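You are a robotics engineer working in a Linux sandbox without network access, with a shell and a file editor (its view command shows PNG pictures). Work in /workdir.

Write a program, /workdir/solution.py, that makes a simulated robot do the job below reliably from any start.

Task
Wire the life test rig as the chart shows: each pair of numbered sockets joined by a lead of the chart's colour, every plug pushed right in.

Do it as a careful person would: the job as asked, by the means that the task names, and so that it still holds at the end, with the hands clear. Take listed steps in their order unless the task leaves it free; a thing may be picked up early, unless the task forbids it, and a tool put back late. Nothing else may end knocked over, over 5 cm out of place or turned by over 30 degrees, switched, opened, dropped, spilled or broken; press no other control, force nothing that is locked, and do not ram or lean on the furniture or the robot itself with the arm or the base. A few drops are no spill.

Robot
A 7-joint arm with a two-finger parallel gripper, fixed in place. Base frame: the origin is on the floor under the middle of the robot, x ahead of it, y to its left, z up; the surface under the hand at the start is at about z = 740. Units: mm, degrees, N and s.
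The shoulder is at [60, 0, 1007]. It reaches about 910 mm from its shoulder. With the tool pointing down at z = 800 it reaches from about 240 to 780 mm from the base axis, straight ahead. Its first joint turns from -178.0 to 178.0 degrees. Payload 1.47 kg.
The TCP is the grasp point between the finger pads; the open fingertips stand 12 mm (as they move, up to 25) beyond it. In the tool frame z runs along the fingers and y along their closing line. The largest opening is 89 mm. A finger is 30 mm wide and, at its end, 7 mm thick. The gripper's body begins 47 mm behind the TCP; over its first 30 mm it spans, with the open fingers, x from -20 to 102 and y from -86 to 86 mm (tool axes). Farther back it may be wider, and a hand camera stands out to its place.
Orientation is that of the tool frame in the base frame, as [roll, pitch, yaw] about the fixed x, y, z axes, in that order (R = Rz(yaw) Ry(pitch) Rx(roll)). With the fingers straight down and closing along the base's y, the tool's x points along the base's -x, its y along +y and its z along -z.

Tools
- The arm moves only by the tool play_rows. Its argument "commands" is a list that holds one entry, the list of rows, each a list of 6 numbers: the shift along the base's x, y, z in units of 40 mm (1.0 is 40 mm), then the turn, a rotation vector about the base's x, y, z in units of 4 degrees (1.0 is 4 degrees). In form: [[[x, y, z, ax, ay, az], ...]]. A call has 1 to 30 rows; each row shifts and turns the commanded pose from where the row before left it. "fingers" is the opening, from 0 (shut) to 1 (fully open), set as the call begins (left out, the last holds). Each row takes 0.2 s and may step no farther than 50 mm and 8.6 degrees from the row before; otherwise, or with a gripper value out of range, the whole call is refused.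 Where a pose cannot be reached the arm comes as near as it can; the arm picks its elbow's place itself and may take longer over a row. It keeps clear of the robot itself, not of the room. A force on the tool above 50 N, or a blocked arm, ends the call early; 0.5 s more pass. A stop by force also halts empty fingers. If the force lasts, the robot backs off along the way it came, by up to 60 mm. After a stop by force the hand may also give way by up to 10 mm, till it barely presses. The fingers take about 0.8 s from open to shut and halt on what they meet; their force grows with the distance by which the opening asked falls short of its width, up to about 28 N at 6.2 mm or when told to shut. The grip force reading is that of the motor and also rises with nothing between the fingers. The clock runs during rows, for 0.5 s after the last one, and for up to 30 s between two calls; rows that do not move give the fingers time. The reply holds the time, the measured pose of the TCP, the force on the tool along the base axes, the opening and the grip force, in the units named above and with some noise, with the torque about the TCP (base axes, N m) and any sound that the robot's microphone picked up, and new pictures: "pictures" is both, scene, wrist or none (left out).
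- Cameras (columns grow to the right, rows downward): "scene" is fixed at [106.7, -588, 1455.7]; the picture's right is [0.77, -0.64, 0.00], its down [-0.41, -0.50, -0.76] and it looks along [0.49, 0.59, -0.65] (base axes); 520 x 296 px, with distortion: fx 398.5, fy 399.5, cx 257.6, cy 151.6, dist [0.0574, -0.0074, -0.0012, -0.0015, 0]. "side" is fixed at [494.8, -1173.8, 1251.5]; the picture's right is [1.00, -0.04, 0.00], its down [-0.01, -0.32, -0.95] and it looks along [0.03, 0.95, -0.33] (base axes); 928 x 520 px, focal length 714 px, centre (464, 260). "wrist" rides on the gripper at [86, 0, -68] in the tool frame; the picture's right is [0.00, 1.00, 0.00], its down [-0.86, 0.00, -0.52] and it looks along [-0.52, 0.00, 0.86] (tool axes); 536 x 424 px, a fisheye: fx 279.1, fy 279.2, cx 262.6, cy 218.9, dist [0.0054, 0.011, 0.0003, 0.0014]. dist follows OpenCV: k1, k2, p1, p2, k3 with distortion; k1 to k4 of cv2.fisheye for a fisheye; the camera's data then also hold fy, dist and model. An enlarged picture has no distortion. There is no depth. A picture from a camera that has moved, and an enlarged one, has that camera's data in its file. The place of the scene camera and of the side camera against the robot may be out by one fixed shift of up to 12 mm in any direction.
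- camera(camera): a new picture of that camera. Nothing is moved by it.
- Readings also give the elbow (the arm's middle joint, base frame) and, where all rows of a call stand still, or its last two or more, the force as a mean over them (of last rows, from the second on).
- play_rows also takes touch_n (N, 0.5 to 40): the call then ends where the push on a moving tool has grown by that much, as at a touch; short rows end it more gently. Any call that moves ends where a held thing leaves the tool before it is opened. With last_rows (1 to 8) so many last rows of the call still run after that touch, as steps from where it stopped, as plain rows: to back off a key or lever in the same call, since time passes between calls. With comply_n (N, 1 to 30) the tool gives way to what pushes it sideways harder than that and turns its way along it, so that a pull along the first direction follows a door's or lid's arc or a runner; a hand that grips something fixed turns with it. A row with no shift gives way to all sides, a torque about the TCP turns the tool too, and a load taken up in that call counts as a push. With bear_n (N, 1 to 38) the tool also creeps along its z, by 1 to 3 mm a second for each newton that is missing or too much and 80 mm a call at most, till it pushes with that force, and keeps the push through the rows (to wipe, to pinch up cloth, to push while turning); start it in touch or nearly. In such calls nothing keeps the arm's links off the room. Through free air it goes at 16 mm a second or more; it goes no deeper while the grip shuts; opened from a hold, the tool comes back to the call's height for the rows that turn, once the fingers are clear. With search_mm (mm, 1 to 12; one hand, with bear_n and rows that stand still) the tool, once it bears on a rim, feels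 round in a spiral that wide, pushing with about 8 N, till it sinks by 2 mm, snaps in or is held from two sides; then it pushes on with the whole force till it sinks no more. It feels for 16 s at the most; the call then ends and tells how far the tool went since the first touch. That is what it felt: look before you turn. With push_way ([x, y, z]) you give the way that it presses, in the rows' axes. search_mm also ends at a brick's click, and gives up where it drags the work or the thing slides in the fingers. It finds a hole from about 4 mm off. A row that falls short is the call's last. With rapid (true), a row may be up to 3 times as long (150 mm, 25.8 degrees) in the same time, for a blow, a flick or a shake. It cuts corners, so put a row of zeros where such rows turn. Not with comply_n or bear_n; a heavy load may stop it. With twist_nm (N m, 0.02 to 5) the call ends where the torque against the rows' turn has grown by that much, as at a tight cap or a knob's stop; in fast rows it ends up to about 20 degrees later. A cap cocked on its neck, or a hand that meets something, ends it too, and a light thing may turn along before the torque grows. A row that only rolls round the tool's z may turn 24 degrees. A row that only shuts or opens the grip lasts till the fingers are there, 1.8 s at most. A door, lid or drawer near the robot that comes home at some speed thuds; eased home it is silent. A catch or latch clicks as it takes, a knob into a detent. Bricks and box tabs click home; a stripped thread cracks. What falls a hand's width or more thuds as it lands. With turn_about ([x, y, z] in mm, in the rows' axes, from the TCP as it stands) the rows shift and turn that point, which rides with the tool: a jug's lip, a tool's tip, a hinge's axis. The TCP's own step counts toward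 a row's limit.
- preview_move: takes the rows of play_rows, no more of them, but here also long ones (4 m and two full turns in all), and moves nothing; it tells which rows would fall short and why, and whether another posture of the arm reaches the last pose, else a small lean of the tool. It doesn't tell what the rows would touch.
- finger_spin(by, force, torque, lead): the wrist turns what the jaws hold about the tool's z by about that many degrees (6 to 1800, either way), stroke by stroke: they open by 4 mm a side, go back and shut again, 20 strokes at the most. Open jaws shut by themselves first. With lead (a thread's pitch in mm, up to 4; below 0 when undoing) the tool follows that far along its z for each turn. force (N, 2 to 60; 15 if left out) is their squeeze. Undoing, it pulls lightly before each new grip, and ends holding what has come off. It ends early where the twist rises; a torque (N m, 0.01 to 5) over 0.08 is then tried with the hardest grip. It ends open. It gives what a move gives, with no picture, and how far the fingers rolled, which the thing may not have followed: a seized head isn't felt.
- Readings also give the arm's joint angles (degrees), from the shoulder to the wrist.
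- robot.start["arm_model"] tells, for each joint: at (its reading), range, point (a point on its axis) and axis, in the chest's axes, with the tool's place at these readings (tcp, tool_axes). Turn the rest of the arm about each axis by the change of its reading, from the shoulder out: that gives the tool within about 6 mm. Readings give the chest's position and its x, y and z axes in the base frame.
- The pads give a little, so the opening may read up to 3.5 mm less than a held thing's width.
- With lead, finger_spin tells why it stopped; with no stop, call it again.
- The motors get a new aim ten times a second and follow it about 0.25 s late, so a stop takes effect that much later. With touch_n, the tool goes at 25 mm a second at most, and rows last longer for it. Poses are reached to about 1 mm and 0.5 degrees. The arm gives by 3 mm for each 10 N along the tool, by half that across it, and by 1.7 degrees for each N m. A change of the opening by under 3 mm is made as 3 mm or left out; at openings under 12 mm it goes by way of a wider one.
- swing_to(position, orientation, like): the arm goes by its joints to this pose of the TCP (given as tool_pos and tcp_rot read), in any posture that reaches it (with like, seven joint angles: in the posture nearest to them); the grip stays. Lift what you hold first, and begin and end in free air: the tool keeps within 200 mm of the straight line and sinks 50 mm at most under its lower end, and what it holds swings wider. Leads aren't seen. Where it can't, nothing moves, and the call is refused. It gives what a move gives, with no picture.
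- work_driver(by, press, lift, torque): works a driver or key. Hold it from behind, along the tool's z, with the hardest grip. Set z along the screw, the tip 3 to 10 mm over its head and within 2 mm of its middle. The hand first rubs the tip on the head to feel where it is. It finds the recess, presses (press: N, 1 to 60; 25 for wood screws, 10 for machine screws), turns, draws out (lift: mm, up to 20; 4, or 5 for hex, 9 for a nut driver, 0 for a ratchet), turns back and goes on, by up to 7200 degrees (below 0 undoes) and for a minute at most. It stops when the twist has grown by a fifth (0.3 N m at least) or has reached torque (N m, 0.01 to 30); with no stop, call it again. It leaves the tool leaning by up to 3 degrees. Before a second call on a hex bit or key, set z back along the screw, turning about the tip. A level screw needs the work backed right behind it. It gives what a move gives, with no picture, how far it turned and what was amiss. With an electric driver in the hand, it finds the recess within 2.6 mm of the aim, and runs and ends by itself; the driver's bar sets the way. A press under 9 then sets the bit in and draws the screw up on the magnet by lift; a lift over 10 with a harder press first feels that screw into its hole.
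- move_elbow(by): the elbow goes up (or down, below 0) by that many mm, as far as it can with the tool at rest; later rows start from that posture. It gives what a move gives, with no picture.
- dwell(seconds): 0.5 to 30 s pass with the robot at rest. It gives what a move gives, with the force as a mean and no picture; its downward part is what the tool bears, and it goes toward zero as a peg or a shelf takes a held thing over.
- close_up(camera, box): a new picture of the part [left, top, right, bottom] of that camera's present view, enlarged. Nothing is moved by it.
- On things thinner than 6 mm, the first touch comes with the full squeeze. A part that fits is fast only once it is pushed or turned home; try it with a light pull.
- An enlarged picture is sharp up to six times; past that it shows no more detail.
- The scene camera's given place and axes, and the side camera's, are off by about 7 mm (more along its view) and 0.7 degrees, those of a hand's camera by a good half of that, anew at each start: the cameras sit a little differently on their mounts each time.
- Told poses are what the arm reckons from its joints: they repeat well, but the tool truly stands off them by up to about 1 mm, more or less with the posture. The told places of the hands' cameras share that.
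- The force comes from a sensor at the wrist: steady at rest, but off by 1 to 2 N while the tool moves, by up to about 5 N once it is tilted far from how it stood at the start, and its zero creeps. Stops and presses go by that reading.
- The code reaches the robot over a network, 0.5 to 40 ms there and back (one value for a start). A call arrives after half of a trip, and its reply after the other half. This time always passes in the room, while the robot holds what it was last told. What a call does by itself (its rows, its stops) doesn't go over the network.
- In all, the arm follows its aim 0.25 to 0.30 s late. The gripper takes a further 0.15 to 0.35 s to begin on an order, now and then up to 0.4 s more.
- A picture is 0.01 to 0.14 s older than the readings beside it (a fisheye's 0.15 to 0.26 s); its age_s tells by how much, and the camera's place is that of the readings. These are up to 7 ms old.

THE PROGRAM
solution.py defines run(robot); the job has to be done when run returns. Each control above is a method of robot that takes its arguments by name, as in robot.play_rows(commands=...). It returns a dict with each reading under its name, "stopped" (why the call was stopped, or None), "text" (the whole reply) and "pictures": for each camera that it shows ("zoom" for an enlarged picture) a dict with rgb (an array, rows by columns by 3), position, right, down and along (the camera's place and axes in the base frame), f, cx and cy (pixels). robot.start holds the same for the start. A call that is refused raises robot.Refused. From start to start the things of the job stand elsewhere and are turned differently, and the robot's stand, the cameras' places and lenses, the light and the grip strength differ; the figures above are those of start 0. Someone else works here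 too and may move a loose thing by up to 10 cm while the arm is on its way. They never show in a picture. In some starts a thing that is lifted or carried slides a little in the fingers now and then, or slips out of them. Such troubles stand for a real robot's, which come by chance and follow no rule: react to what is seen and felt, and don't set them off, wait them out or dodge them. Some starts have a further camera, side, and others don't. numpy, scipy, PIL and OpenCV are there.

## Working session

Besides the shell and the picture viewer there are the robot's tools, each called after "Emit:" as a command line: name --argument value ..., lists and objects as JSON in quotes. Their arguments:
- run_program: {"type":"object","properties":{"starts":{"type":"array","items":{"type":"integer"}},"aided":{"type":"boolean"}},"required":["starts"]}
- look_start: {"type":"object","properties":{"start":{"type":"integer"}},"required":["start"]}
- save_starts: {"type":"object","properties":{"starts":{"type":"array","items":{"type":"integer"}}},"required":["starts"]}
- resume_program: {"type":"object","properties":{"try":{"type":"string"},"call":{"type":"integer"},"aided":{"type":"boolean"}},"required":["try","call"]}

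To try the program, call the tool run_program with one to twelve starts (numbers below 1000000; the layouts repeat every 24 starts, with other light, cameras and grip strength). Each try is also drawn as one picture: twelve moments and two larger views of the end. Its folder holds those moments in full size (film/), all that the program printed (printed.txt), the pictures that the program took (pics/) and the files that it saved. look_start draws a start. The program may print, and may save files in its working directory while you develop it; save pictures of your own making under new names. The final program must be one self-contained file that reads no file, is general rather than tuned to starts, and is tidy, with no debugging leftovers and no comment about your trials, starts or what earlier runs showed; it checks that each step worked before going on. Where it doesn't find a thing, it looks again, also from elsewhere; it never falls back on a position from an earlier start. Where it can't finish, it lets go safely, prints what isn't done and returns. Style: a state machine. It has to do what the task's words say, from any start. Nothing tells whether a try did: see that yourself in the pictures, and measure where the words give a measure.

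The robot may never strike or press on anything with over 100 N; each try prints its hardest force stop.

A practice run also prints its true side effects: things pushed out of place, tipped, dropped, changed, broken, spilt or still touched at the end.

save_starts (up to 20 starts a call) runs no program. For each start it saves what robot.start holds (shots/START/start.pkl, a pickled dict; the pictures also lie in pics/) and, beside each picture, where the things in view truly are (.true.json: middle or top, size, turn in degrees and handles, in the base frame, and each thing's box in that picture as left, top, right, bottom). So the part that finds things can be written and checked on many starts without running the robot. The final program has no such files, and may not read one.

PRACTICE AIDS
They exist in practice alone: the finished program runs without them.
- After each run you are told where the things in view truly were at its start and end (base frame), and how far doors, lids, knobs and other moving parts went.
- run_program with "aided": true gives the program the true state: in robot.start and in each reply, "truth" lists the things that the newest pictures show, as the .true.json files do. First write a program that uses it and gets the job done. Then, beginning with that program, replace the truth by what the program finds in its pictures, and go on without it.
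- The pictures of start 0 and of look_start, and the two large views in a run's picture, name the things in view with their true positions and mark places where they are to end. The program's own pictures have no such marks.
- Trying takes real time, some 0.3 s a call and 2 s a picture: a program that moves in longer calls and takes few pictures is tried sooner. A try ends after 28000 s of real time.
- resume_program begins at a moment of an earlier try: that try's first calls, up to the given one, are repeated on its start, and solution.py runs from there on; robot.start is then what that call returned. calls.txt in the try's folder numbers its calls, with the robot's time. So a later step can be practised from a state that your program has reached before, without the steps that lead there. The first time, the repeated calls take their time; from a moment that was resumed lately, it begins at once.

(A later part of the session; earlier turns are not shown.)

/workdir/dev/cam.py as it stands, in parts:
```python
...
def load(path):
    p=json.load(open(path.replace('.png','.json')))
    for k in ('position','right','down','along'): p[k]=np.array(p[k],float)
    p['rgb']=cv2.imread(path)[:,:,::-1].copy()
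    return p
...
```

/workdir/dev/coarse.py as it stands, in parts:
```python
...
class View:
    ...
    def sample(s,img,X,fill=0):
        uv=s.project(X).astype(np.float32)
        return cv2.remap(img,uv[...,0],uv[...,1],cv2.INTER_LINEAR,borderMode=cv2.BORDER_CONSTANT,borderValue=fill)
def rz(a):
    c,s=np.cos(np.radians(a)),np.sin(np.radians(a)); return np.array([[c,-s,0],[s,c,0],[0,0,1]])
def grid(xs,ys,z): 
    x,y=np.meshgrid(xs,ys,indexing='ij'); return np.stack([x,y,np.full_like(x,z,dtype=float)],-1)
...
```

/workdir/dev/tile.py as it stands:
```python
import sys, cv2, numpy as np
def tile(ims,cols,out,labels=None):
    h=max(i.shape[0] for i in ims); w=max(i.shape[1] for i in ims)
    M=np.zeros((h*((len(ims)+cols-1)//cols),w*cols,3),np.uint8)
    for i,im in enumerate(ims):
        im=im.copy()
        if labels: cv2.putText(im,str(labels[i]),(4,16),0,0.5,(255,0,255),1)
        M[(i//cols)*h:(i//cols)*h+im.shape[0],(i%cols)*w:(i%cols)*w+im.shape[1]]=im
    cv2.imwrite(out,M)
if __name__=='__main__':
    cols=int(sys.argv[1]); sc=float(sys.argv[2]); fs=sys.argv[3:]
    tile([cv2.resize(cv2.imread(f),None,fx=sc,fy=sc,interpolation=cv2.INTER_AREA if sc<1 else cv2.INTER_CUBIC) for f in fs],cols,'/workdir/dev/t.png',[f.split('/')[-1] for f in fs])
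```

```bash
cd /workdir/dev; cat > coarse2.py <<'E'
from coarse import *
def table_and_grey(view):
    rgb=cv2.GaussianBlur(view.rgb.astype(np.float32),(0,0),1)+2
    tint=np.log(rgb[...,[0,2]]/rgb[...,[1]]); light=np.log(rgb[...,1]); warm=tint[...,0]-tint[...,1]
    lit=light>np.log(50)
    lo,hi=np.percentile(warm[lit],[75,92])
    tab=lit&(warm>lo)&(warm<hi)
    t0=np.median(tint[tab],0); l0=np.median(light[tab])
    table=np.exp(-((tint-t0)**2).sum(-1)/0.15**2)*(light>l0-0.7)
    grey=np.clip((t0[0]-t0[1]-warm)/0.2,0,1)*np.clip((light-l0+0.2)/0.2,0,1)
    return np.dstack([table,grey,np.ones_like(grey)]).astype(np.float32)
def coarse(views):
    xs=np.arange(150,900,6.); ys=np.arange(-800,800,6.)
    maps=[table_and_grey(v) for v in views]
    best=[]
    for yaw in np.arange(-90,90,1.5):
        G=grid(xs,ys,770)@rz(yaw).T
        m=sum(v.sample(mp,G) for v,mp in zip(views,maps))
        table,grey=(m[...,i]/np.maximum(m[...,2],1) for i in (0,1))
        box=lambda a,l,w: cv2.blur(a,(l,w),borderType=cv2.BORDER_CONSTANT)
        bar=box(grey-table,117,11); fl=box(table,117,5); cap=box(table-grey,5,11)
        sc=np.minimum(np.roll(fl,13,0),np.roll(fl,-13,0))+bar+0.05*(np.roll(cap,63,1)+np.roll(cap,-63,1))
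        i,j=np.unravel_index(sc.argmax(),sc.shape); best.append((sc[i,j],yaw,xs[i],ys[j]))
    sc,yaw,x,y=max(best)
    return sc,rz(yaw)@[x-35,y,740],yaw,max(b[0] for b in best if abs(b[1]-yaw)>15)
if __name__=='__main__':
    ims=[];ims2=[]
    for s in range(24):
        d=pickle.load(open(f'../shots/{s}/start.pkl','rb')); t=time.time()
        v=View(d['pictures']['scene']); w=View(d['pictures']['wrist']); sd=View(d['pictures']['side'])
        o_=[]
        for vs in ([v],[w],[v,w,sd],[v,w]):
            sc,o,yaw,s2=coarse(vs); o_.append(f'{sc:.2f} {s2:.2f} {o[0]:.0f} {o[1]:.0f} {yaw:5.1f}')
        print(s,' | '.join(o_),round(time.time()-t,2))
        for vv,L in ((v,ims),(w,ims2)):
            im=vv.sample(vv.rgb,grid(np.arange(450,-330,-2.5),np.arange(620,-620,-2.5),740)@rz(yaw).T+[o[0],o[1],0])[:,:,::-1].copy()
            cv2.rectangle(im,(248-140,180-28),(248+140,180),(255,0,255),1); L.append(im)
    tile(ims,4,'t.png',range(24)); tile(ims2,4,'t1.png',range(24))
E
python3 coarse2.py
```

```text
0 1.38 1.02 456 34   6.0 | 1.46 0.94 451 27   6.0 | 1.23 0.93 463 23   6.0 | 1.42 1.00 456 34   6.0 2.83
1 1.35 0.98 459 88  -1.5 | 1.27 1.06 453 94   3.0 | 1.25 0.88 451 70   0.0 | 1.31 0.98 451 76   0.0 2.87
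2 1.14 1.02 465 17   7.5 | 1.38 1.01 442 50   6.0 | 0.78 0.62 449 45   6.0 | 1.19 0.87 449 39   6.0 2.7
3 1.37 1.08 446 -9   3.0 | 1.28 1.01 456 34   3.0 | 1.15 0.87 451 -8   1.5 | 1.35 0.80 451 4   1.5 4.15
4 1.14 0.86 484 -18  -9.0 | 1.33 0.87 458 16  -1.5 | 0.72 0.64 942 23 -27.0 | 1.16 0.82 464 16  -1.5 4.16
5 1.25 0.96 463 4   0.0 | 1.31 0.87 461 94   1.5 | 1.31 0.88 463 10   0.0 | 1.41 0.78 463 28   0.0 4.23
6 1.22 1.05 447 70  -1.5 | 1.13 0.82 453 76  -1.5 | 0.67 0.61 447 88  -1.5 | 1.23 0.86 447 76  -1.5 3.65
7 1.20 1.08 439 -20   0.0 | 1.28 0.94 433 22   0.0 | 0.89 0.85 914 -75  24.0 | 1.21 1.01 439 9   1.5 2.8
8 1.50 0.96 503 56  -3.0 | 1.37 0.88 493 134  -4.5 | 1.35 0.81 502 38  -3.0 | 1.47 0.85 492 44  -4.5 2.79
9 1.36 1.00 465 4  -4.5 | 1.33 0.74 466 3  -6.0 | 0.90 0.61 466 3  -6.0 | 1.36 0.78 465 -3  -6.0 2.78
10 1.27 0.97 479 59   3.0 | 1.25 0.85 487 100   0.0 | 0.70 0.65 498 74  -3.0 | 1.22 0.78 485 65   1.5 2.78
11 1.23 0.98 365 -329 -49.5 | 1.38 0.88 373 -309 -46.5 | 1.19 0.97 366 -320 -49.5 | 1.29 0.89 373 -319 -48.0 2.72
12 1.18 0.93 474 108   4.5 | 1.40 0.95 459 70   4.5 | 0.69 0.62 459 88   3.0 | 1.24 0.78 464 100   3.0 2.76
13 1.20 0.83 506 122  -3.0 | 1.29 1.06 503 65   1.5 | 0.73 0.57 504 53   1.5 | 1.28 0.76 504 47   1.5 2.79
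14 1.22 0.88 326 378  48.0 | 1.09 0.71 325 356  45.0 | 0.63 0.59 343 393  34.5 | 1.21 0.89 318 377  48.0 2.87
15 1.34 0.82 527 118   4.5 | 1.41 0.79 517 93   4.5 | 0.75 0.57 523 99   4.5 | 1.32 0.79 523 99   4.5 3.01
16 1.27 0.86 346 -386 -52.5 | 1.34 0.66 372 -348 -51.0 | 1.19 0.81 351 -382 -52.5 | 1.28 0.71 356 -379 -52.5 3.0
17 1.28 0.93 406 -274 -48.0 | 1.37 0.72 382 -309 -46.5 | 1.03 0.67 378 -307 -48.0 | 1.30 0.74 378 -307 -48.0 2.8
18 1.23 1.01 474 75  -3.0 | 1.30 0.99 480 75  -3.0 | 0.98 0.80 473 63  -3.0 | 1.31 0.77 473 63  -3.0 2.75
19 1.22 0.96 462 52   1.5 | 1.35 0.94 461 46   4.5 | 0.89 0.62 462 52   1.5 | 1.27 0.84 455 52   3.0 2.78
20 1.31 0.91 469 94   0.0 | 1.44 0.91 466 118   1.5 | 0.72 0.66 469 106   0.0 | 1.36 0.90 469 100   0.0 2.73
21 1.29 0.97 458 202   1.5 | 1.41 0.99 451 118   0.0 | 0.76 0.74 940 72 -24.0 | 1.33 0.93 454 112   1.5 2.82
22 1.32 1.04 441 63   4.5 | 1.37 0.93 459 82   3.0 | 0.82 0.75 447 69   4.5 | 1.31 0.99 447 63   4.5 2.87
23 1.27 1.03 335 -330 -48.0 | 1.29 0.72 338 -342 -46.5 | 0.88 0.71 343 -329 -46.5 | 1.23 0.90 339 -334 -46.5 2.75
```

View /workdir/dev/t1.png

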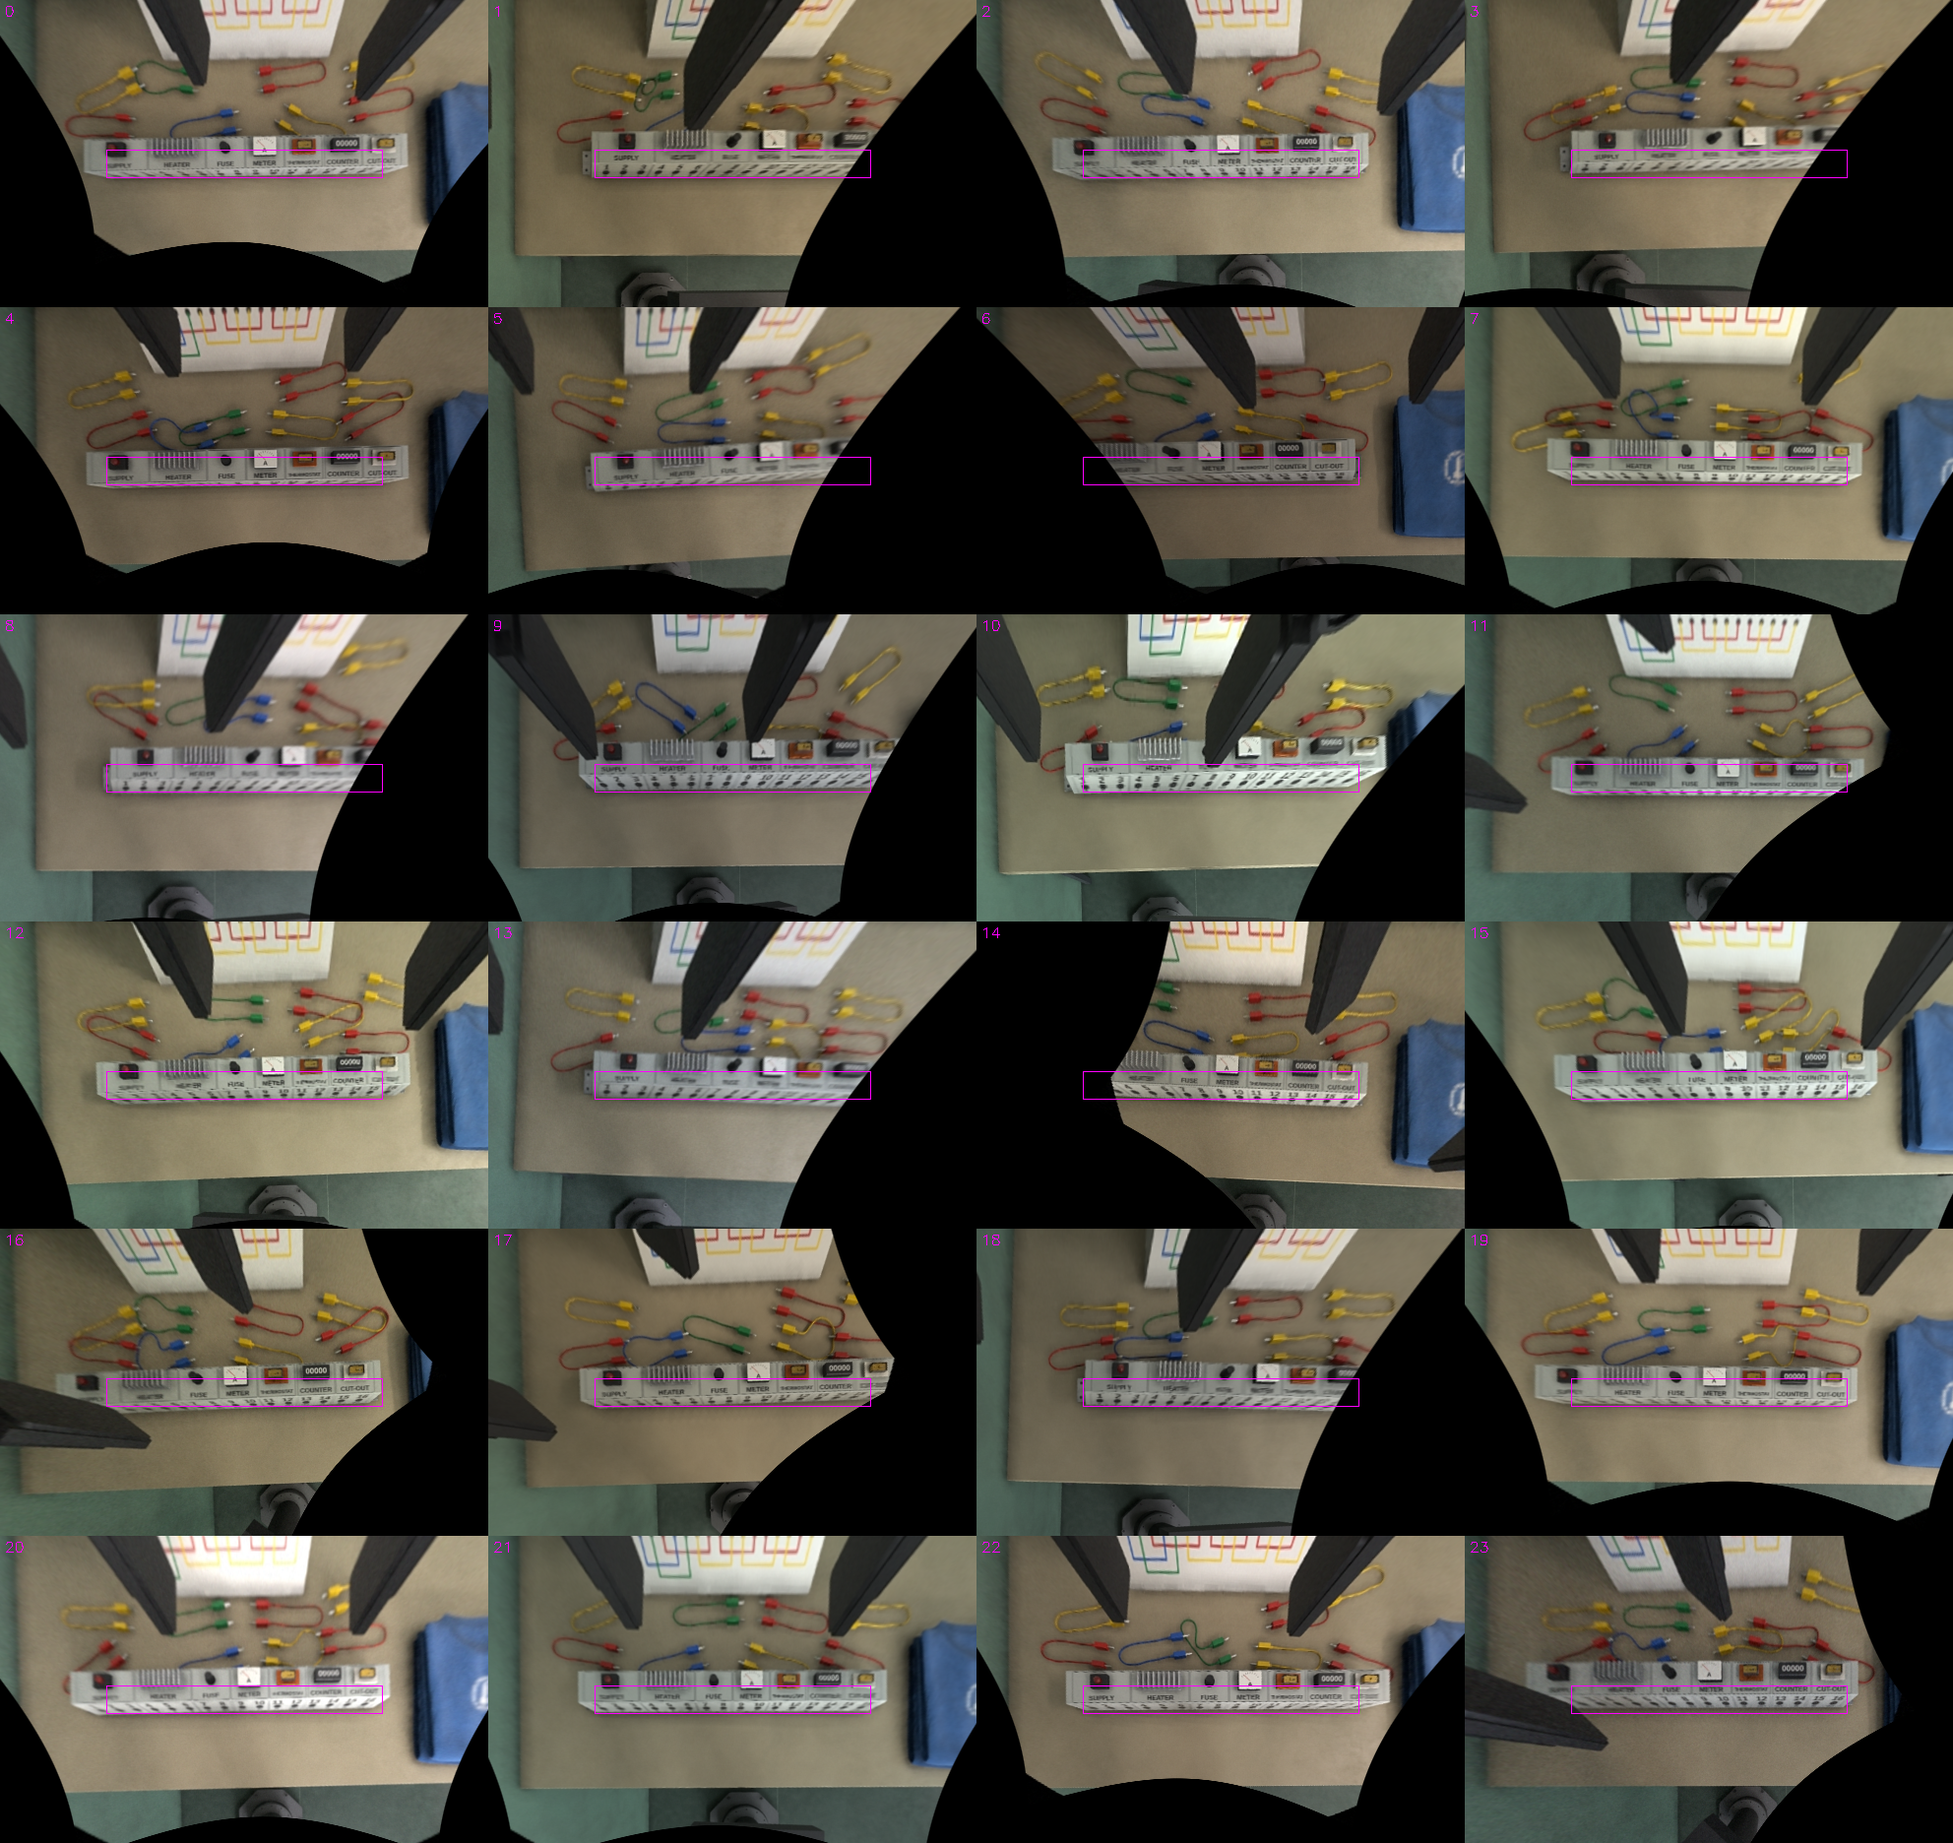

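```bash
cd /workdir; ls runs/006_start0 runs/006_start0/pics | head -50; head -c 1500 runs/006_start0/calls.txt; cat runs/010_start0/printed.txt | tail -20; df -h /workdir
```

```text
runs/006_start0:
calls.txt
film
film.png
log.pkl
pics
printed.txt
solution.py

runs/006_start0/pics:
000_scene.json
000_scene.png
000_side.json
000_side.png
000_wrist.json
000_wrist.png
003_wrist.json
003_wrist.png
004_zoom.json
004_zoom.png
005_wrist.json
005_wrist.png
006_wrist.json
006_wrist.png
008_zoom.json
008_zoom.png
009_zoom.json
009_zoom.png
011_zoom.json
011_zoom.png
014_zoom.json
014_zoom.png
015_wrist.json
015_wrist.png
016_zoom.json
016_zoom.png
017_zoom.json
017_zoom.png
020_zoom.json
020_zoom.png
022_zoom.json
022_zoom.png
025_zoom.json
025_zoom.png
026_scene.json
026_scene.png
026_wrist.json
026_wrist.png
027_zoom.json
027_zoom.png
1 5.3 s swing_to
2 7.5 s play_rows
3 7.6 s close_up
4 9.6 s play_rows
5 12.2 s play_rows
6 12.3 s close_up
7 12.3 s close_up
8 14.8 s play_rows
9 14.8 s close_up
10 17.9 s play_rows
11 17.9 s close_up
12 21.3 s play_rows
13 21.4 s close_up
14 21.4 s close_up
15 26.2 s play_rows
16 26.3 s close_up
17 28.9 s play_rows
18 28.9 s close_up
19 32.4 s play_rows
20 32.4 s close_up
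21 35.6 s play_rows
22 35.7 s close_up
23 35.8 s close_up
24 37.4 s play_rows
25 37.5 s close_up
26 37.5 s close_up
2.5 2 20 t=93.7 p=[-19.95   0.86  21.3 ] f=[-0.89 -0.81 -0.8 ] rot=[-0.19  2.1  -0.48] tq=[0.02 0.04 0.  ] w=13.2 stopped in row 4: it sank and bears again, or is held from two sides; the commanded pose is now the measured one
{'mean force': [-6.84, -1.01, 0.7], 'the tool went since the first touch': [16.6, -1.1, 0.3], 'heard': 'snap'}
go [-49.95   0.86  21.3 ] t=96.6 p=[-49.21   1.06  20.8 ] f=[ 0.35 -0.44 -0.5 ] rot=[-0.    0.3   0.22] tq=[0.07 0.07 0.  ] w=12.8 
pop
go [-42.    0.6  20. ] t=98.0 p=[-41.4   0.7  19.5] f=[ 0.13  0.29 -0.6 ] rot=[-0.    0.3   0.22] tq=[-0.04  0.07  0.  ] w=12.8 
t=100.8 p=[-34.36   0.63  20.  ] f=[0.35 0.46 0.9 ] rot=[0.1  0.1  0.12] tq=[-0.    0.06  0.02] w=12.8 stopped in row 11: the force on the tool changed by as much as was asked; the commanded pose now lies on the row's line, as far along as the tool got
time_s: 100.8
tool_pos: [442.7, -78.3, 781.3]
tcp_rot: [179.9, -0.1, -173.6]
ft_force: [0.3, 0.5, 0.9]
wrist_torque: [-0.01, 0.06, 0.02]
width: 12.8
grip_force: 28.0
joint angles: [-27.7, 6.5, 15.7, 145.3, -3.5, 28.7, 164.6]
elbow: [140.1, -26.0, 1292.1]
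joints allow a turn about the tool's z of: [10.0, -360.0]
chest position: [-0.0, 0.2, 1007.0]
chest axes: [[1.0, 0.0, 0.0], [0.0, 1.0, 0.0], [0.0, 0.0, 1.0]]
stopped in row 11: the force on the tool changed by as much as was asked; the commanded pose now lies on the row's line, as far along as the tool got
90.2842526435852
Filesystem      Size  Used Avail Use% Mounted on
/dev/vda        252G  1.7G   80G   3% /
```

```bash
mkdir -p /workdir/dev/src; cd /workdir/dev/src
cat > 10_head.py <<'E'
"""Wire the life test rig as its chart shows.

Units are mm, degrees and N. Once the rig is found, everything is reckoned in the rig's
frame: the origin is on the table under the middle of the socket panel, X points into the
panel, Y to the left and Z up. A pose is [X, Y, Z, heading, roll, pitch]; the heading is the
way the camera side of the hand faces, which is also the way a held plug points.
"""

import itertools
from dataclasses import dataclass

import cv2
import numpy as np
from scipy.optimize import least_squares
from scipy.spatial.transform import Rotation

TABLE_Z = 740.0
RIG_LENGTH, RIG_DEPTH, RIG_HEIGHT, RIG_PARTS_HEIGHT = 700.0, 70.0, 52.0, 76.0
SOCKETS, SOCKET_PITCH, SOCKET_HEIGHT = 16, 42.0, 22.0
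CHART_SLOPE = 60.0
PLUG_WIDTH, PLUG_LENGTH, PIN_LENGTH = 13.0, 30.0, 16.0
COLOURS = ("red", "yellow", "green", "blue")
CAMERA_IN_TOOL = np.array([86.0, 0.0, -68.0])
FULL_OPENING = 89.0


E
cat > 20_geometry.py <<'E'
# ---------------------------------------------------------------- geometry

def wrap(angle):
    return (angle + 180.0) % 360.0 - 180.0


def turn_z(angle):
    return Rotation.from_euler("z", angle, degrees=True).as_matrix()


def pose(x, y, z, heading=0.0, roll=0.0, pitch=0.0):
    return np.array([x, y, z, heading, roll, pitch], float)


def tool_axes(p):
    """The tool's x, y and z axes at pose p, as columns."""
    turn = Rotation.from_euler("ZYX", [p[3], -p[5], p[4]], degrees=True)
    return turn.as_matrix() * [1, -1, -1]


def camera_at(x, y, z, heading, pitch=0.0):
    """The pose that puts the wrist camera at (x, y, z)."""
    p = pose(x, y, z, heading, 0.0, pitch)
    p[:3] -= tool_axes(p) @ CAMERA_IN_TOOL
    return p


def plane(origin, down, across, rows, columns):
    """A grid of points: origin + row * down + column * across."""
    return (np.asarray(origin, float) + np.multiply.outer(rows, down)[:, None]
            + np.multiply.outer(columns, across)[None])


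def socket_place(number):
    number = np.asarray(number, float)
    y = ((SOCKETS + 1) / 2 - number) * SOCKET_PITCH
    return np.stack([np.zeros_like(y), y, np.full_like(y, SOCKET_HEIGHT)], -1)


class Frame:
    """An upright frame, given by its origin and yaw in the robot's base frame."""

    def __init__(self, origin=(0.0, 0.0, 0.0), yaw=0.0):
        self.origin, self.yaw, self.axes = np.array(origin, float), float(yaw), turn_z(yaw)

    def to_base(self, point):
        return np.asarray(point) @ self.axes.T + self.origin

    def from_base(self, point):
        return (np.asarray(point) - self.origin) @ self.axes

    def moved(self, shift, yaw):
        return Frame(self.to_base(shift), self.yaw + yaw)


class View:
    """A picture with its camera. mount is the camera's shift and turn on its bracket."""

    def __init__(self, picture, frame, mount=np.zeros(6)):
        self.picture, self.rgb = picture, picture["rgb"]
        axes = np.array([picture["right"], picture["down"], picture["along"]], float)
        self.place = frame.from_base(np.array(picture["position"]) + mount[:3] @ axes)
        self.axes = Rotation.from_rotvec(mount[3:], degrees=True).as_matrix() @ axes @ frame.axes
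        self.focal = np.array([picture["f"], picture.get("fy", picture["f"])])
        self.centre = np.array([picture["cx"], picture["cy"]])
        self.dist = picture.get("dist")
        self.fisheye = picture.get("model") == "fisheye"

    def project(self, points):
        q = (np.asarray(points, float) - self.place) @ self.axes.T
        xy, depth = q[..., :2], q[..., 2:]
        if self.fisheye:
            radius = np.maximum(np.linalg.norm(xy, axis=-1, keepdims=True), 1e-9)
            angle = np.arctan2(radius, depth)
            xy = xy / radius * angle * np.polyval([*self.dist[::-1], 1.0], angle ** 2)
        else:
            xy = xy / np.maximum(depth, 1e-3)
            if self.dist is not None:
                r2 = np.minimum((xy ** 2).sum(-1, keepdims=True), 2.0)
                xy = xy * (1 + self.dist[0] * r2 + self.dist[1] * r2 ** 2)
        return xy * self.focal + self.centre

    def sample(self, image, points):
        """What image (the picture, or a map made from it) shows at a grid of points."""
        uv = self.project(points).astype(np.float32)
        return cv2.remap(image, uv[..., 0], uv[..., 1], cv2.INTER_LINEAR)

    def at_height(self, points, z):
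        """Where the lines of sight through points meet the level z."""
        way = np.asarray(points, float) - self.place
        return self.place + way * ((z - self.place[2]) / way[..., 2:])


E
cat > 30_rig.py <<'E'
# ---------------------------------------------------------------- seeing the rig

def tint_and_light(rgb, blur):
    """Log colour ratios (red and blue against green) and log brightness."""
    rgb = cv2.GaussianBlur(rgb.astype(np.float32), (0, 0), blur) + 2
    return np.log(rgb[..., [0, 2]] / rgb[..., [1]]), np.log(rgb[..., 1])


def table_and_grey(view):
    """Maps of how much each pixel is like the table, like the rig's case, and valid."""
    tint, light = tint_and_light(view.rgb, 1.0)
    warmth = tint[..., 0] - tint[..., 1]
    lit = light > np.log(50)
    low, high = np.percentile(warmth[lit], [75, 92])
    sample = lit & (warmth > low) & (warmth < high)
    table_tint, table_light = np.median(tint[sample], 0), np.median(light[sample])
    table = np.exp(-((tint - table_tint) ** 2).sum(-1) / 0.15 ** 2) * (light > table_light - 0.7)
    grey = (np.clip((np.median(warmth[sample]) - warmth) / 0.2, 0, 1)
            * np.clip((light - table_light) / 0.2 + 1, 0, 1))
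    return np.dstack([table, grey, np.ones_like(grey)]).astype(np.float32)


def guess_rig(pictures):
    """The rough frame of the rig: a long grey bar with table on both sides."""
    def mean(image, length, depth):
        return cv2.blur(image, (int(length / step) | 1, int(depth / step) | 1),
                        borderType=cv2.BORDER_CONSTANT)

    step = 6.0
    xs, ys = np.arange(150, 850, step), np.arange(-800, 800, step)
    flank_gap, end_gap = int(80 / step), int((RIG_LENGTH / 2 + 30) / step)
    views = [View(picture, Frame()) for picture in pictures]
    maps = [table_and_grey(view) for view in views]
    found = []
    for yaw in np.arange(-90, 90, 1.5):
        axes = turn_z(yaw)
        points = plane([0, 0, TABLE_Z + 30], axes[:, 0], axes[:, 1], xs, ys)
        seen = sum(view.sample(image, points) for view, image in zip(views, maps))
        table, grey = (seen[..., i] / np.maximum(seen[..., 2], 1) for i in (0, 1))
        flank, end = mean(table, RIG_LENGTH, 30), mean(table - grey, 30, RIG_DEPTH)
        score = (mean(grey - table, RIG_LENGTH, RIG_DEPTH)
                 + np.minimum(np.roll(flank, flank_gap, 0), np.roll(flank, -flank_gap, 0))
                 + 0.05 * (np.roll(end, end_gap, 1) + np.roll(end, -end_gap, 1)))
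        i, j = np.unravel_index(score.argmax(), score.shape)
        found.append((score[i, j], yaw, xs[i] - RIG_DEPTH / 2, ys[j]))
    _, yaw, x, y = max(found)
    return Frame(turn_z(yaw) @ [x, y, TABLE_Z], yaw)


def dark_discs(grey, radius, contrast):
    """Centres (column, row) of the dark discs of about this radius on a light ground."""
    reach = int(radius * 1.6)
    offsets = np.mgrid[-reach:reach + 1, -reach:reach + 1]
    distance = np.hypot(*offsets)
    core, ring = distance < radius * 0.85, (distance > radius * 1.2) & (distance <= reach)
    inside, around = (cv2.filter2D(grey, -1, (k / k.sum()).astype(np.float32)) for k in (core, ring))
    depth = (around - inside) / (around + 10)
    peaks = (depth == cv2.dilate(depth, core.astype(np.uint8))) & (depth > contrast)
    centres = []
    for row, column in zip(*np.nonzero(peaks)):
        centre = np.array([column, row], float)
        for _ in range(3):
            patch = cv2.getRectSubPix(grey, (2 * reach + 1,) * 2, tuple(centre))
            weight = np.clip((around[row, column] - patch) / (around - inside)[row, column], 0.2, 0.8)
            weight = (weight - 0.2) * (distance < radius * 1.25) + 1e-9
            centre += (offsets[::-1] * weight).sum((1, 2)) / weight.sum()
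        centres.append(centre)
    return np.array(centres).reshape(-1, 2)


def socket_marks(view, slack):
    """Points on the panel's plane that look like sockets, up to slack off their row."""
    zs = np.arange(SOCKET_HEIGHT - slack - 15, SOCKET_HEIGHT + slack + 15)
    ys = np.arange(-RIG_LENGTH / 2 - 2 * slack, RIG_LENGTH / 2 + 2 * slack)
    grey = view.sample(view.rgb.mean(2).astype(np.float32), plane([0, 0, 0], [0, 0, 1], [0, 1, 0], zs, ys))
    discs = dark_discs(grey, 8.0, 0.25)
    return np.c_[np.zeros(len(discs)), discs + [ys[0], zs[0]]]


def match_socket_row(view):
    """The shift and yaw that bring the frame onto the row of all sockets, or None."""
    marks = view.at_height(socket_marks(view, 70), SOCKET_HEIGHT)
    marks = marks[np.abs(marks[:, 0]) < 90]
    row = socket_place(np.arange(1, SOCKETS + 1))
    best = (SOCKETS - 3, None)
    for left, right in itertools.permutations(marks, 2):
        span = left - right
        if span[1] < 0.98 * np.linalg.norm(span) or abs(np.linalg.norm(span) - np.ptp(row[:, 1])) > 14:
            continue
        yaw = np.degrees(np.arctan2(-span[0], span[1]))
        shift = (left + right) / 2 * [1, 1, 0]
        expected = row * np.linalg.norm(span) / np.ptp(row[:, 1]) @ turn_z(yaw).T + shift
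        miss = np.linalg.norm((expected[:, None] - marks)[..., :2], axis=-1).min(1)
        score = np.exp(-(miss / 6) ** 2).sum()
        if score > best[0]:
            best = (score, (shift, yaw))
    return best[1]


def fit_rig_and_mount(pictures, frame):
    """Refine the rig's frame and the wrist camera's mount from views of the sockets.

    Returns None unless the pictures agree."""
    row = socket_place(np.arange(1, SOCKETS + 1))
    seen = []
    for picture in pictures:
        view = View(picture, frame)
        marks = socket_marks(view, 12)
        gaps = np.linalg.norm(marks[:, None] - row, axis=-1)
        near = (gaps.min(1) < 13) & (np.linalg.norm(marks - view.place, axis=1) < 380)
        seen.append((picture, row[gaps.argmin(1)[near]], view.project(marks[near])))

    def misses(x):
        moved = frame.moved(x[6:9], x[9])
        return np.concatenate([(View(picture, moved, x[:6]).project(sockets) - pixels).ravel()
                               for picture, sockets, pixels in seen])

    def residuals(x):
        return np.r_[misses(x) / 0.4, x[:3] / 4, x[3:6] / 0.5, x[8] / 0.3]

    x = least_squares(residuals, np.zeros(10), loss="soft_l1").x
    x = least_squares(residuals, x, loss="cauchy", f_scale=2.0).x
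    good = np.linalg.norm(misses(x).reshape(-1, 2), axis=1) < 1.2
    if good.sum() < 3 * len(pictures) or good.mean() < 0.6:
        return None
    return frame.moved([x[6], x[7], 0.0], x[9]), x[:6]


E
cat > 60_arm.py <<'E'
# ---------------------------------------------------------------- the arm

class Arm:
    """Moves the hand through poses given in self.frame and keeps the latest readings."""

    ROW_TIME, MAX_ROWS, TURN_PER_ROW = 0.2, 30, 8.0

    def __init__(self, robot):
        self.robot, self.frame, self.mount = robot, Frame(), np.zeros(6)
        model = robot.start["arm_model"]
        points, tool_z = np.array(model["point"]), np.array(model["tool_axes"])[2]
        wrist = np.array(model["tcp"]) - points[5]
        self.shoulder = points[1] + robot.start["chest position"]
        self.span = np.linalg.norm(points[3] - points[1]) + np.linalg.norm(points[5] - points[3])
        self.hand_length = wrist @ tool_z
        self.hand_offset = np.linalg.norm(wrist - self.hand_length * tool_z)
        self.reply = robot.start
        self.aim = self.measured()

    def measured(self):
        """The tool's place and axes in the base frame."""
        turn = Rotation.from_euler("xyz", self.reply["tcp_rot"], degrees=True)
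        return np.array(self.reply["tool_pos"], float), turn.as_matrix()

    def bearing(self, point):
        """The direction from the shoulder to point."""
        way = point[:3] - self.frame.from_base(self.shoulder)
        return np.degrees(np.arctan2(way[1], way[0]))

    def as_pose(self, place, axes):
        """The pose in self.frame, with the heading unwound as the last joint is."""
        upright = self.frame.axes.T @ axes * [1, -1, -1]
        heading, pitch, roll = Rotation.from_matrix(upright).as_euler("ZYX", degrees=True)
        point = self.frame.from_base(place)
        wound = self.bearing(point) - self.reply["joint angles"][6]
        return pose(*point, wound + wrap(heading - wound), roll, -pitch)

    @property
    def pose(self):
        return self.as_pose(*self.aim)

    @property
    def true_pose(self):
        return self.as_pose(*self.measured())

    @property
    def force(self):
        return np.array(self.reply["ft_force"]) @ self.frame.axes

    @property
    def width(self):
        return self.reply["width"]

    def unwound(self, p):
        """Pose p with the heading that keeps the last joint inside its range."""
        bearing = self.bearing(p)
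        return pose(*p[:3], bearing + wrap(p[3] - bearing), *p[4:])

    def spare_reach(self, p):
        along = tool_axes(p)[:, 2]
        way = p[:3] - self.frame.from_base(self.shoulder)
        outward = way - (way @ along) * along
        wrist = way - self.hand_length * along - self.hand_offset * outward / np.linalg.norm(outward)
        return self.span - np.linalg.norm(wrist)

    def within_reach(self, p):
        """Pose p, leant outward as far as it takes to reach it."""
        side = np.radians(self.bearing(p) - p[3])
        for lean in range(0, 70, 2):
            leant = p + pose(0, 0, 0, 0, lean * np.sin(side), lean * np.cos(side))
            if self.spare_reach(leant) > 20:
                break
        return leant

    def play(self, poses, rest=0, opening=None, **options):
        """One row to each pose, then rest rows. False if the arm was stopped on the way."""
        if opening is not None:
            options["fingers"] = opening / FULL_OPENING
        aims = [(self.frame.to_base(p[:3]), self.frame.axes @ tool_axes(p)) for p in poses]
        aims += [aims[-1] if aims else self.aim] * rest
        for first in range(0, len(aims), self.MAX_ROWS):
            rows = []
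            for place, axes in aims[first:first + self.MAX_ROWS]:
                turn = Rotation.from_matrix(axes @ self.aim[1].T).as_rotvec(degrees=True)
                rows.append([*((place - self.aim[0]) / 40).tolist(), *(turn / 4).tolist()])
                self.aim = place, axes
            self.reply = self.robot.play_rows(commands=[rows], **options)
            if self.reply["stopped"]:
                self.aim = self.measured()
                return False
        return True

    def move(self, *waypoints, speed=200.0, rest=0, **options):
        """Go through the waypoints in straight lines, easing in and out at each."""
        poses, start = [], self.pose
        for end in map(self.unwound, waypoints):
            change = end - start
            rows = max(np.linalg.norm(change[:3]) / (speed * self.ROW_TIME),
                       (abs(change[3]) + np.linalg.norm(change[4:])) / self.TURN_PER_ROW)
            shares = np.cumsum([0.5] + [1.0] * int(rows) + [0.5])
            poses += [start + change * share / shares[-1] for share in shares]
            start = end
        return self.play(poses, rest, **options)

    def swing(self, p):
        """Go by the joints to pose p, with the elbow straight above the arm."""
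        p = self.unwound(p)
        bearing = self.bearing(p)
        place, axes = self.frame.to_base(p[:3]), self.frame.axes @ tool_axes(p)
        self.reply = self.robot.swing_to(
            position=place.tolist(),
            orientation=Rotation.from_matrix(axes).as_euler("xyz", degrees=True).tolist(),
            like=[float(bearing + self.frame.yaw), 10, 0, 100, 0, 70, float(bearing - p[3])])
        self.aim = self.measured() if self.reply["stopped"] else (place, axes)

    def picture(self, camera="wrist"):
        return self.robot.camera(camera=camera)["pictures"][camera]

    def view(self):
        return View(self.picture(), self.frame, self.mount)


E
cat > ../t_survey.py <<'E'
def run(robot):
    import pickle
    arm=Arm(robot); out={}
    pics=robot.start['pictures']
    arm.frame=guess_rig([pics['scene'],pics['wrist']]); out['guess']=(arm.frame.origin,arm.frame.yaw)
    sh=arm.frame.from_base(arm.shoulder); side=1 if sh[1]<0 else -1
    p=camera_at(-170,sh[1]+side*0.3*(-84-sh[0]),320,180)
    arm.move(pose(*p[:2],max(p[2],arm.pose[2]),arm.pose[3])) if abs(wrap(arm.pose[3]-arm.bearing(p)))<150 else None
    arm.swing(p); arm.play([],rest=2)
    print('over',arm.reply['joint angles'])
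    out['over']=arm.picture()
    m=match_socket_row(View(out['over'],arm.frame)); print('match',m)
    if m: arm.frame=arm.frame.moved(*m)
    out['comb']=(arm.frame.origin,arm.frame.yaw); out['cal']=[]
    for x,y,h in ((-125,230,160),(-125,300,90),(-125,120,-90),(-125,-120,90),(-125,-300,-90),(-125,-230,-160))[::side]:
        arm.move(camera_at(x,y,190,side*0+h),rest=2); out['cal'].append(arm.picture())
        print('cal',arm.reply['time_s'],arm.reply['joint angles'],arm.reply['stopped'])
    r=fit_rig_and_mount(out['cal'],arm.frame)
    if r:
        arm.frame,arm.mount=r; print('fit',arm.frame.origin.round(1),round(arm.frame.yaw,2),arm.mount.round(2))
    out['fit']=(arm.frame.origin,arm.frame.yaw,arm.mount)
    y=-side*150
    arm.move(pose(-80,y,45,-side*90),opening=13,rest=1)
    arm.move(pose(-80,y,15,-side*90),speed=6,touch_n=3); print('touch',arm.true_pose.round(1),arm.force.round(1))
    arm.move(pose(-80,y,200,-side*90),opening=89)
    p=camera_at(20,0,300,-side*160,-30); arm.move(p,rest=2); out['chart']=arm.picture(); print('chart',arm.reply['joint angles'])
    out['back']=[]
    for y in (-200*side,200*side):
        p=arm.within_reach(camera_at(230,y,290,0)); arm.move(p,rest=2); out['back'].append(arm.picture()); print('back',p.round(),arm.reply['time_s'],arm.reply['joint angles'],arm.reply['stopped'])
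    pickle.dump(out,open('survey.pkl','wb'))
E
cat > ../build.sh <<'E'
#!/bin/bash
cd /workdir/dev; cat src/[0-9]*.py > lib.py; cat lib.py "$@" > ../solution.py; python3 -m py_compile ../solution.py && wc -l ../solution.py
E
chmod +x ../build.sh; ../build.sh t_survey.py
```

```text
399 ../solution.py
```

Emit:
run_program --starts '[0,16]'

```text
start 0: the program ran to its end; ended at 58 s after 24 calls; force stops 0; side effects: none; picture: runs/011_start0/film.png
truly, at the start (base frame, mm): red test lead middle [555.0, 446.0, 743.0]; red plug middle [536.0, 346.0, 746.0], turned -178.0 degrees; red plug middle [582.0, 348.0, 746.0], turned -178.0 degrees; red test lead middle [736.0, -84.0, 743.0]; red plug middle [686.0, 6.0, 746.0], turned 16.0 degrees; red plug middle [730.0, 18.0, 746.0], turned 16.0 degrees; red test lead middle [688.0, -314.0, 743.0]; red plug middle [632.0, -229.0, 746.0], turned 20.0 degrees; red plug middle [676.0, -213.0, 746.0], turned 20.0 degrees; yellow test lead middle [630.0, 428.0, 743.0]; yellow plug middle [661.0, 330.0, 746.0], turned -150.0 degrees; yellow plug middle [700.0, 353.0, 746.0], turned -150.0 degrees; yellow test lead middle [592.0, -147.0, 743.0]; yellow plug middle [601.0, -44.0, 746.0], turned -26.0 degrees; yellow plug middle [643.0, -64.0, 746.0], turned -26.0 degrees; yellow test lead middle [768.0, -307.0, 743.0]
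truly, at the end (base frame, mm): red test lead middle [555.0, 446.0, 743.0]; red plug middle [536.0, 346.0, 746.0], turned -178.0 degrees; red plug middle [582.0, 348.0, 746.0], turned -178.0 degrees; red test lead middle [736.0, -84.0, 743.0]; red plug middle [686.0, 6.0, 746.0], turned 16.0 degrees; red plug middle [730.0, 18.0, 746.0], turned 16.0 degrees; red test lead middle [688.0, -314.0, 743.0]; red plug middle [632.0, -229.0, 746.0], turned 20.0 degrees; red plug middle [676.0, -213.0, 746.0], turned 20.0 degrees; yellow test lead middle [630.0, 428.0, 743.0]; yellow plug middle [661.0, 330.0, 746.0], turned -150.0 degrees; yellow plug middle [700.0, 353.0, 746.0], turned -150.0 degrees; yellow test lead middle [592.0, -147.0, 743.0]; yellow plug middle [601.0, -44.0, 746.0], turned -26.0 degrees; yellow plug middle [643.0, -64.0, 746.0], turned -26.0 degrees; yellow test lead middle [768.0, -307.0, 743.0]
over [-27.5, -30.2, 14.3, 140.0, 7.5, 69.5, 156.3]
match (array([  2.22712325, -10.02091911,   0.        ]), np.float64(1.1203777977220621))
cal 11.5 [-31.7, -0.4, 6.4, 136.3, -0.3, 44.1, 127.9] None
cal 14.6 [-31.4, -10.8, -2.8, 147.5, -0.5, 43.2, 49.3] None
cal 20.4 [-11.2, -12.4, -22.1, 148.0, -6.9, 43.7, -124.9] None
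cal 26.3 [-16.1, -31.2, 57.0, 152.2, 34.1, 51.5, 96.6] None
cal 32.1 [15.9, -18.8, 25.8, 153.1, 11.5, 44.4, -64.9] None
cal 35.2 [18.5, -4.8, 14.4, 141.0, 1.8, 43.7, -135.6] None
fit [465.   29.8 740. ] 6.28 [ 3.17  0.25 -1.24  0.73  0.12 -0.7 ]
touch [-7.750e+01  1.474e+02  2.500e+01  9.020e+01 -1.000e-01  2.000e-01] [ 0.3 -0.5 -0.1]
chart [9.7, -8.7, -6.8, 127.9, -17.4, 32.8, -151.1]
back [144. 200. 222.   0.   0.   0.] 54.6 [26.4, 21.8, -1.9, 89.2, 0.9, 69.4, 18.2] None
back [ 144. -200.  222.    0.    0.    0.] 58.0 [-4.2, 24.4, -13.7, 86.1, 5.9, 70.6, -24.8] None

start 16: the program ran to its end; ended at 58 s after 25 calls; force stops 0; side effects: none; picture: runs/011_start16/film.png
truly, at the start (base frame, mm): red test lead middle [743.0, -261.0, 744.0]; red plug middle [644.0, -288.0, 746.0], turned 118.0 degrees; red plug middle [666.0, -328.0, 747.0], turned 118.0 degrees; red test lead middle [412.0, -600.0, 743.0]; red plug middle [493.0, -539.0, 746.0], turned -66.0 degrees; red plug middle [512.0, -581.0, 746.0], turned -66.0 degrees; red test lead middle [230.0, -727.0, 744.0]; red plug middle [241.0, -640.0, 746.0], turned -30.0 degrees; red plug middle [298.0, -635.0, 747.0], turned -32.0 degrees; yellow test lead middle [758.0, -299.0, 743.0]; yellow plug middle [685.0, -372.0, 746.0], turned 148.0 degrees; yellow plug middle [725.0, -395.0, 746.0], turned 148.0 degrees; yellow test lead middle [352.0, -522.0, 743.0]; yellow plug middle [433.0, -460.0, 746.0], turned -65.0 degrees; yellow plug middle [452.0, -502.0, 746.0], turned -65.0 degrees; yellow test lead middle [253.0, -734.0, 743.0]
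truly, at the end (base frame, mm): red test lead middle [743.0, -261.0, 744.0]; red plug middle [644.0, -288.0, 746.0], turned 118.0 degrees; red plug middle [666.0, -328.0, 747.0], turned 118.0 degrees; red test lead middle [412.0, -600.0, 743.0]; red plug middle [493.0, -539.0, 746.0], turned -66.0 degrees; red plug middle [512.0, -581.0, 746.0], turned -66.0 degrees; red test lead middle [230.0, -727.0, 744.0]; red plug middle [241.0, -640.0, 746.0], turned -30.0 degrees; red plug middle [298.0, -635.0, 747.0], turned -32.0 degrees; yellow test lead middle [758.0, -299.0, 743.0]; yellow plug middle [685.0, -372.0, 746.0], turned 148.0 degrees; yellow plug middle [725.0, -395.0, 746.0], turned 148.0 degrees; yellow test lead middle [352.0, -522.0, 743.0]; yellow plug middle [433.0, -460.0, 746.0], turned -65.0 degrees; yellow plug middle [452.0, -502.0, 746.0], turned -65.0 degrees; yellow test lead middle [253.0, -734.0, 743.0]
over [-14.1, -12.4, -20.1, 125.1, -4.7, 66.6, -159.3]
match (array([-5.30925132, 31.78885267,  0.        ]), np.float64(2.389988996857702))
cal 12.7 [-9.1, 10.8, -14.8, 122.5, 3.7, 47.4, -136.0] None
cal 15.7 [-1.8, -0.5, -15.0, 136.4, -0.4, 44.0, -56.5] None
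cal 21.4 [-4.6, -1.3, -13.2, 137.3, -0.4, 44.1, 122.6] None
cal 27.2 [2.6, -22.6, -79.7, 139.0, -29.8, 49.4, -95.6] None
cal 32.9 [-26.0, -6.3, -53.5, 140.0, -7.1, 43.8, 66.0] None
cal 35.9 [-21.1, 13.3, -53.6, 125.4, 14.6, 47.5, 126.4] None
fit [ 377.3 -353.   740. ] -50.46 [ 1.44 -2.15 -1.81  0.15  0.19 -0.25]
touch [-8.02e+01 -1.49e+02  2.53e+01 -9.02e+01  1.00e-01 -2.00e-01] [0.3 0.1 0.5]
chart [-14.0, 5.4, -33.7, 113.0, 19.5, 35.1, 150.0]
back [ 144. -200.  222.    0.    0.    0.] 54.5 [-55.1, 37.6, -18.4, 66.6, 11.3, 77.3, -22.3] None
back [144. 200. 222.   0.   0.   0.] 57.9 [-24.1, 40.6, -11.6, 60.6, 7.5, 79.3, 15.7] None
```

```bash
cd /workdir; python3 dev/tile.py 4 0.9 $(ls runs/011_start0/pics/*wrist.png | tail -n +2) $(ls runs/011_start16/pics/*wrist.png | tail -n 3|head -2)
```

```text
(no output)
```

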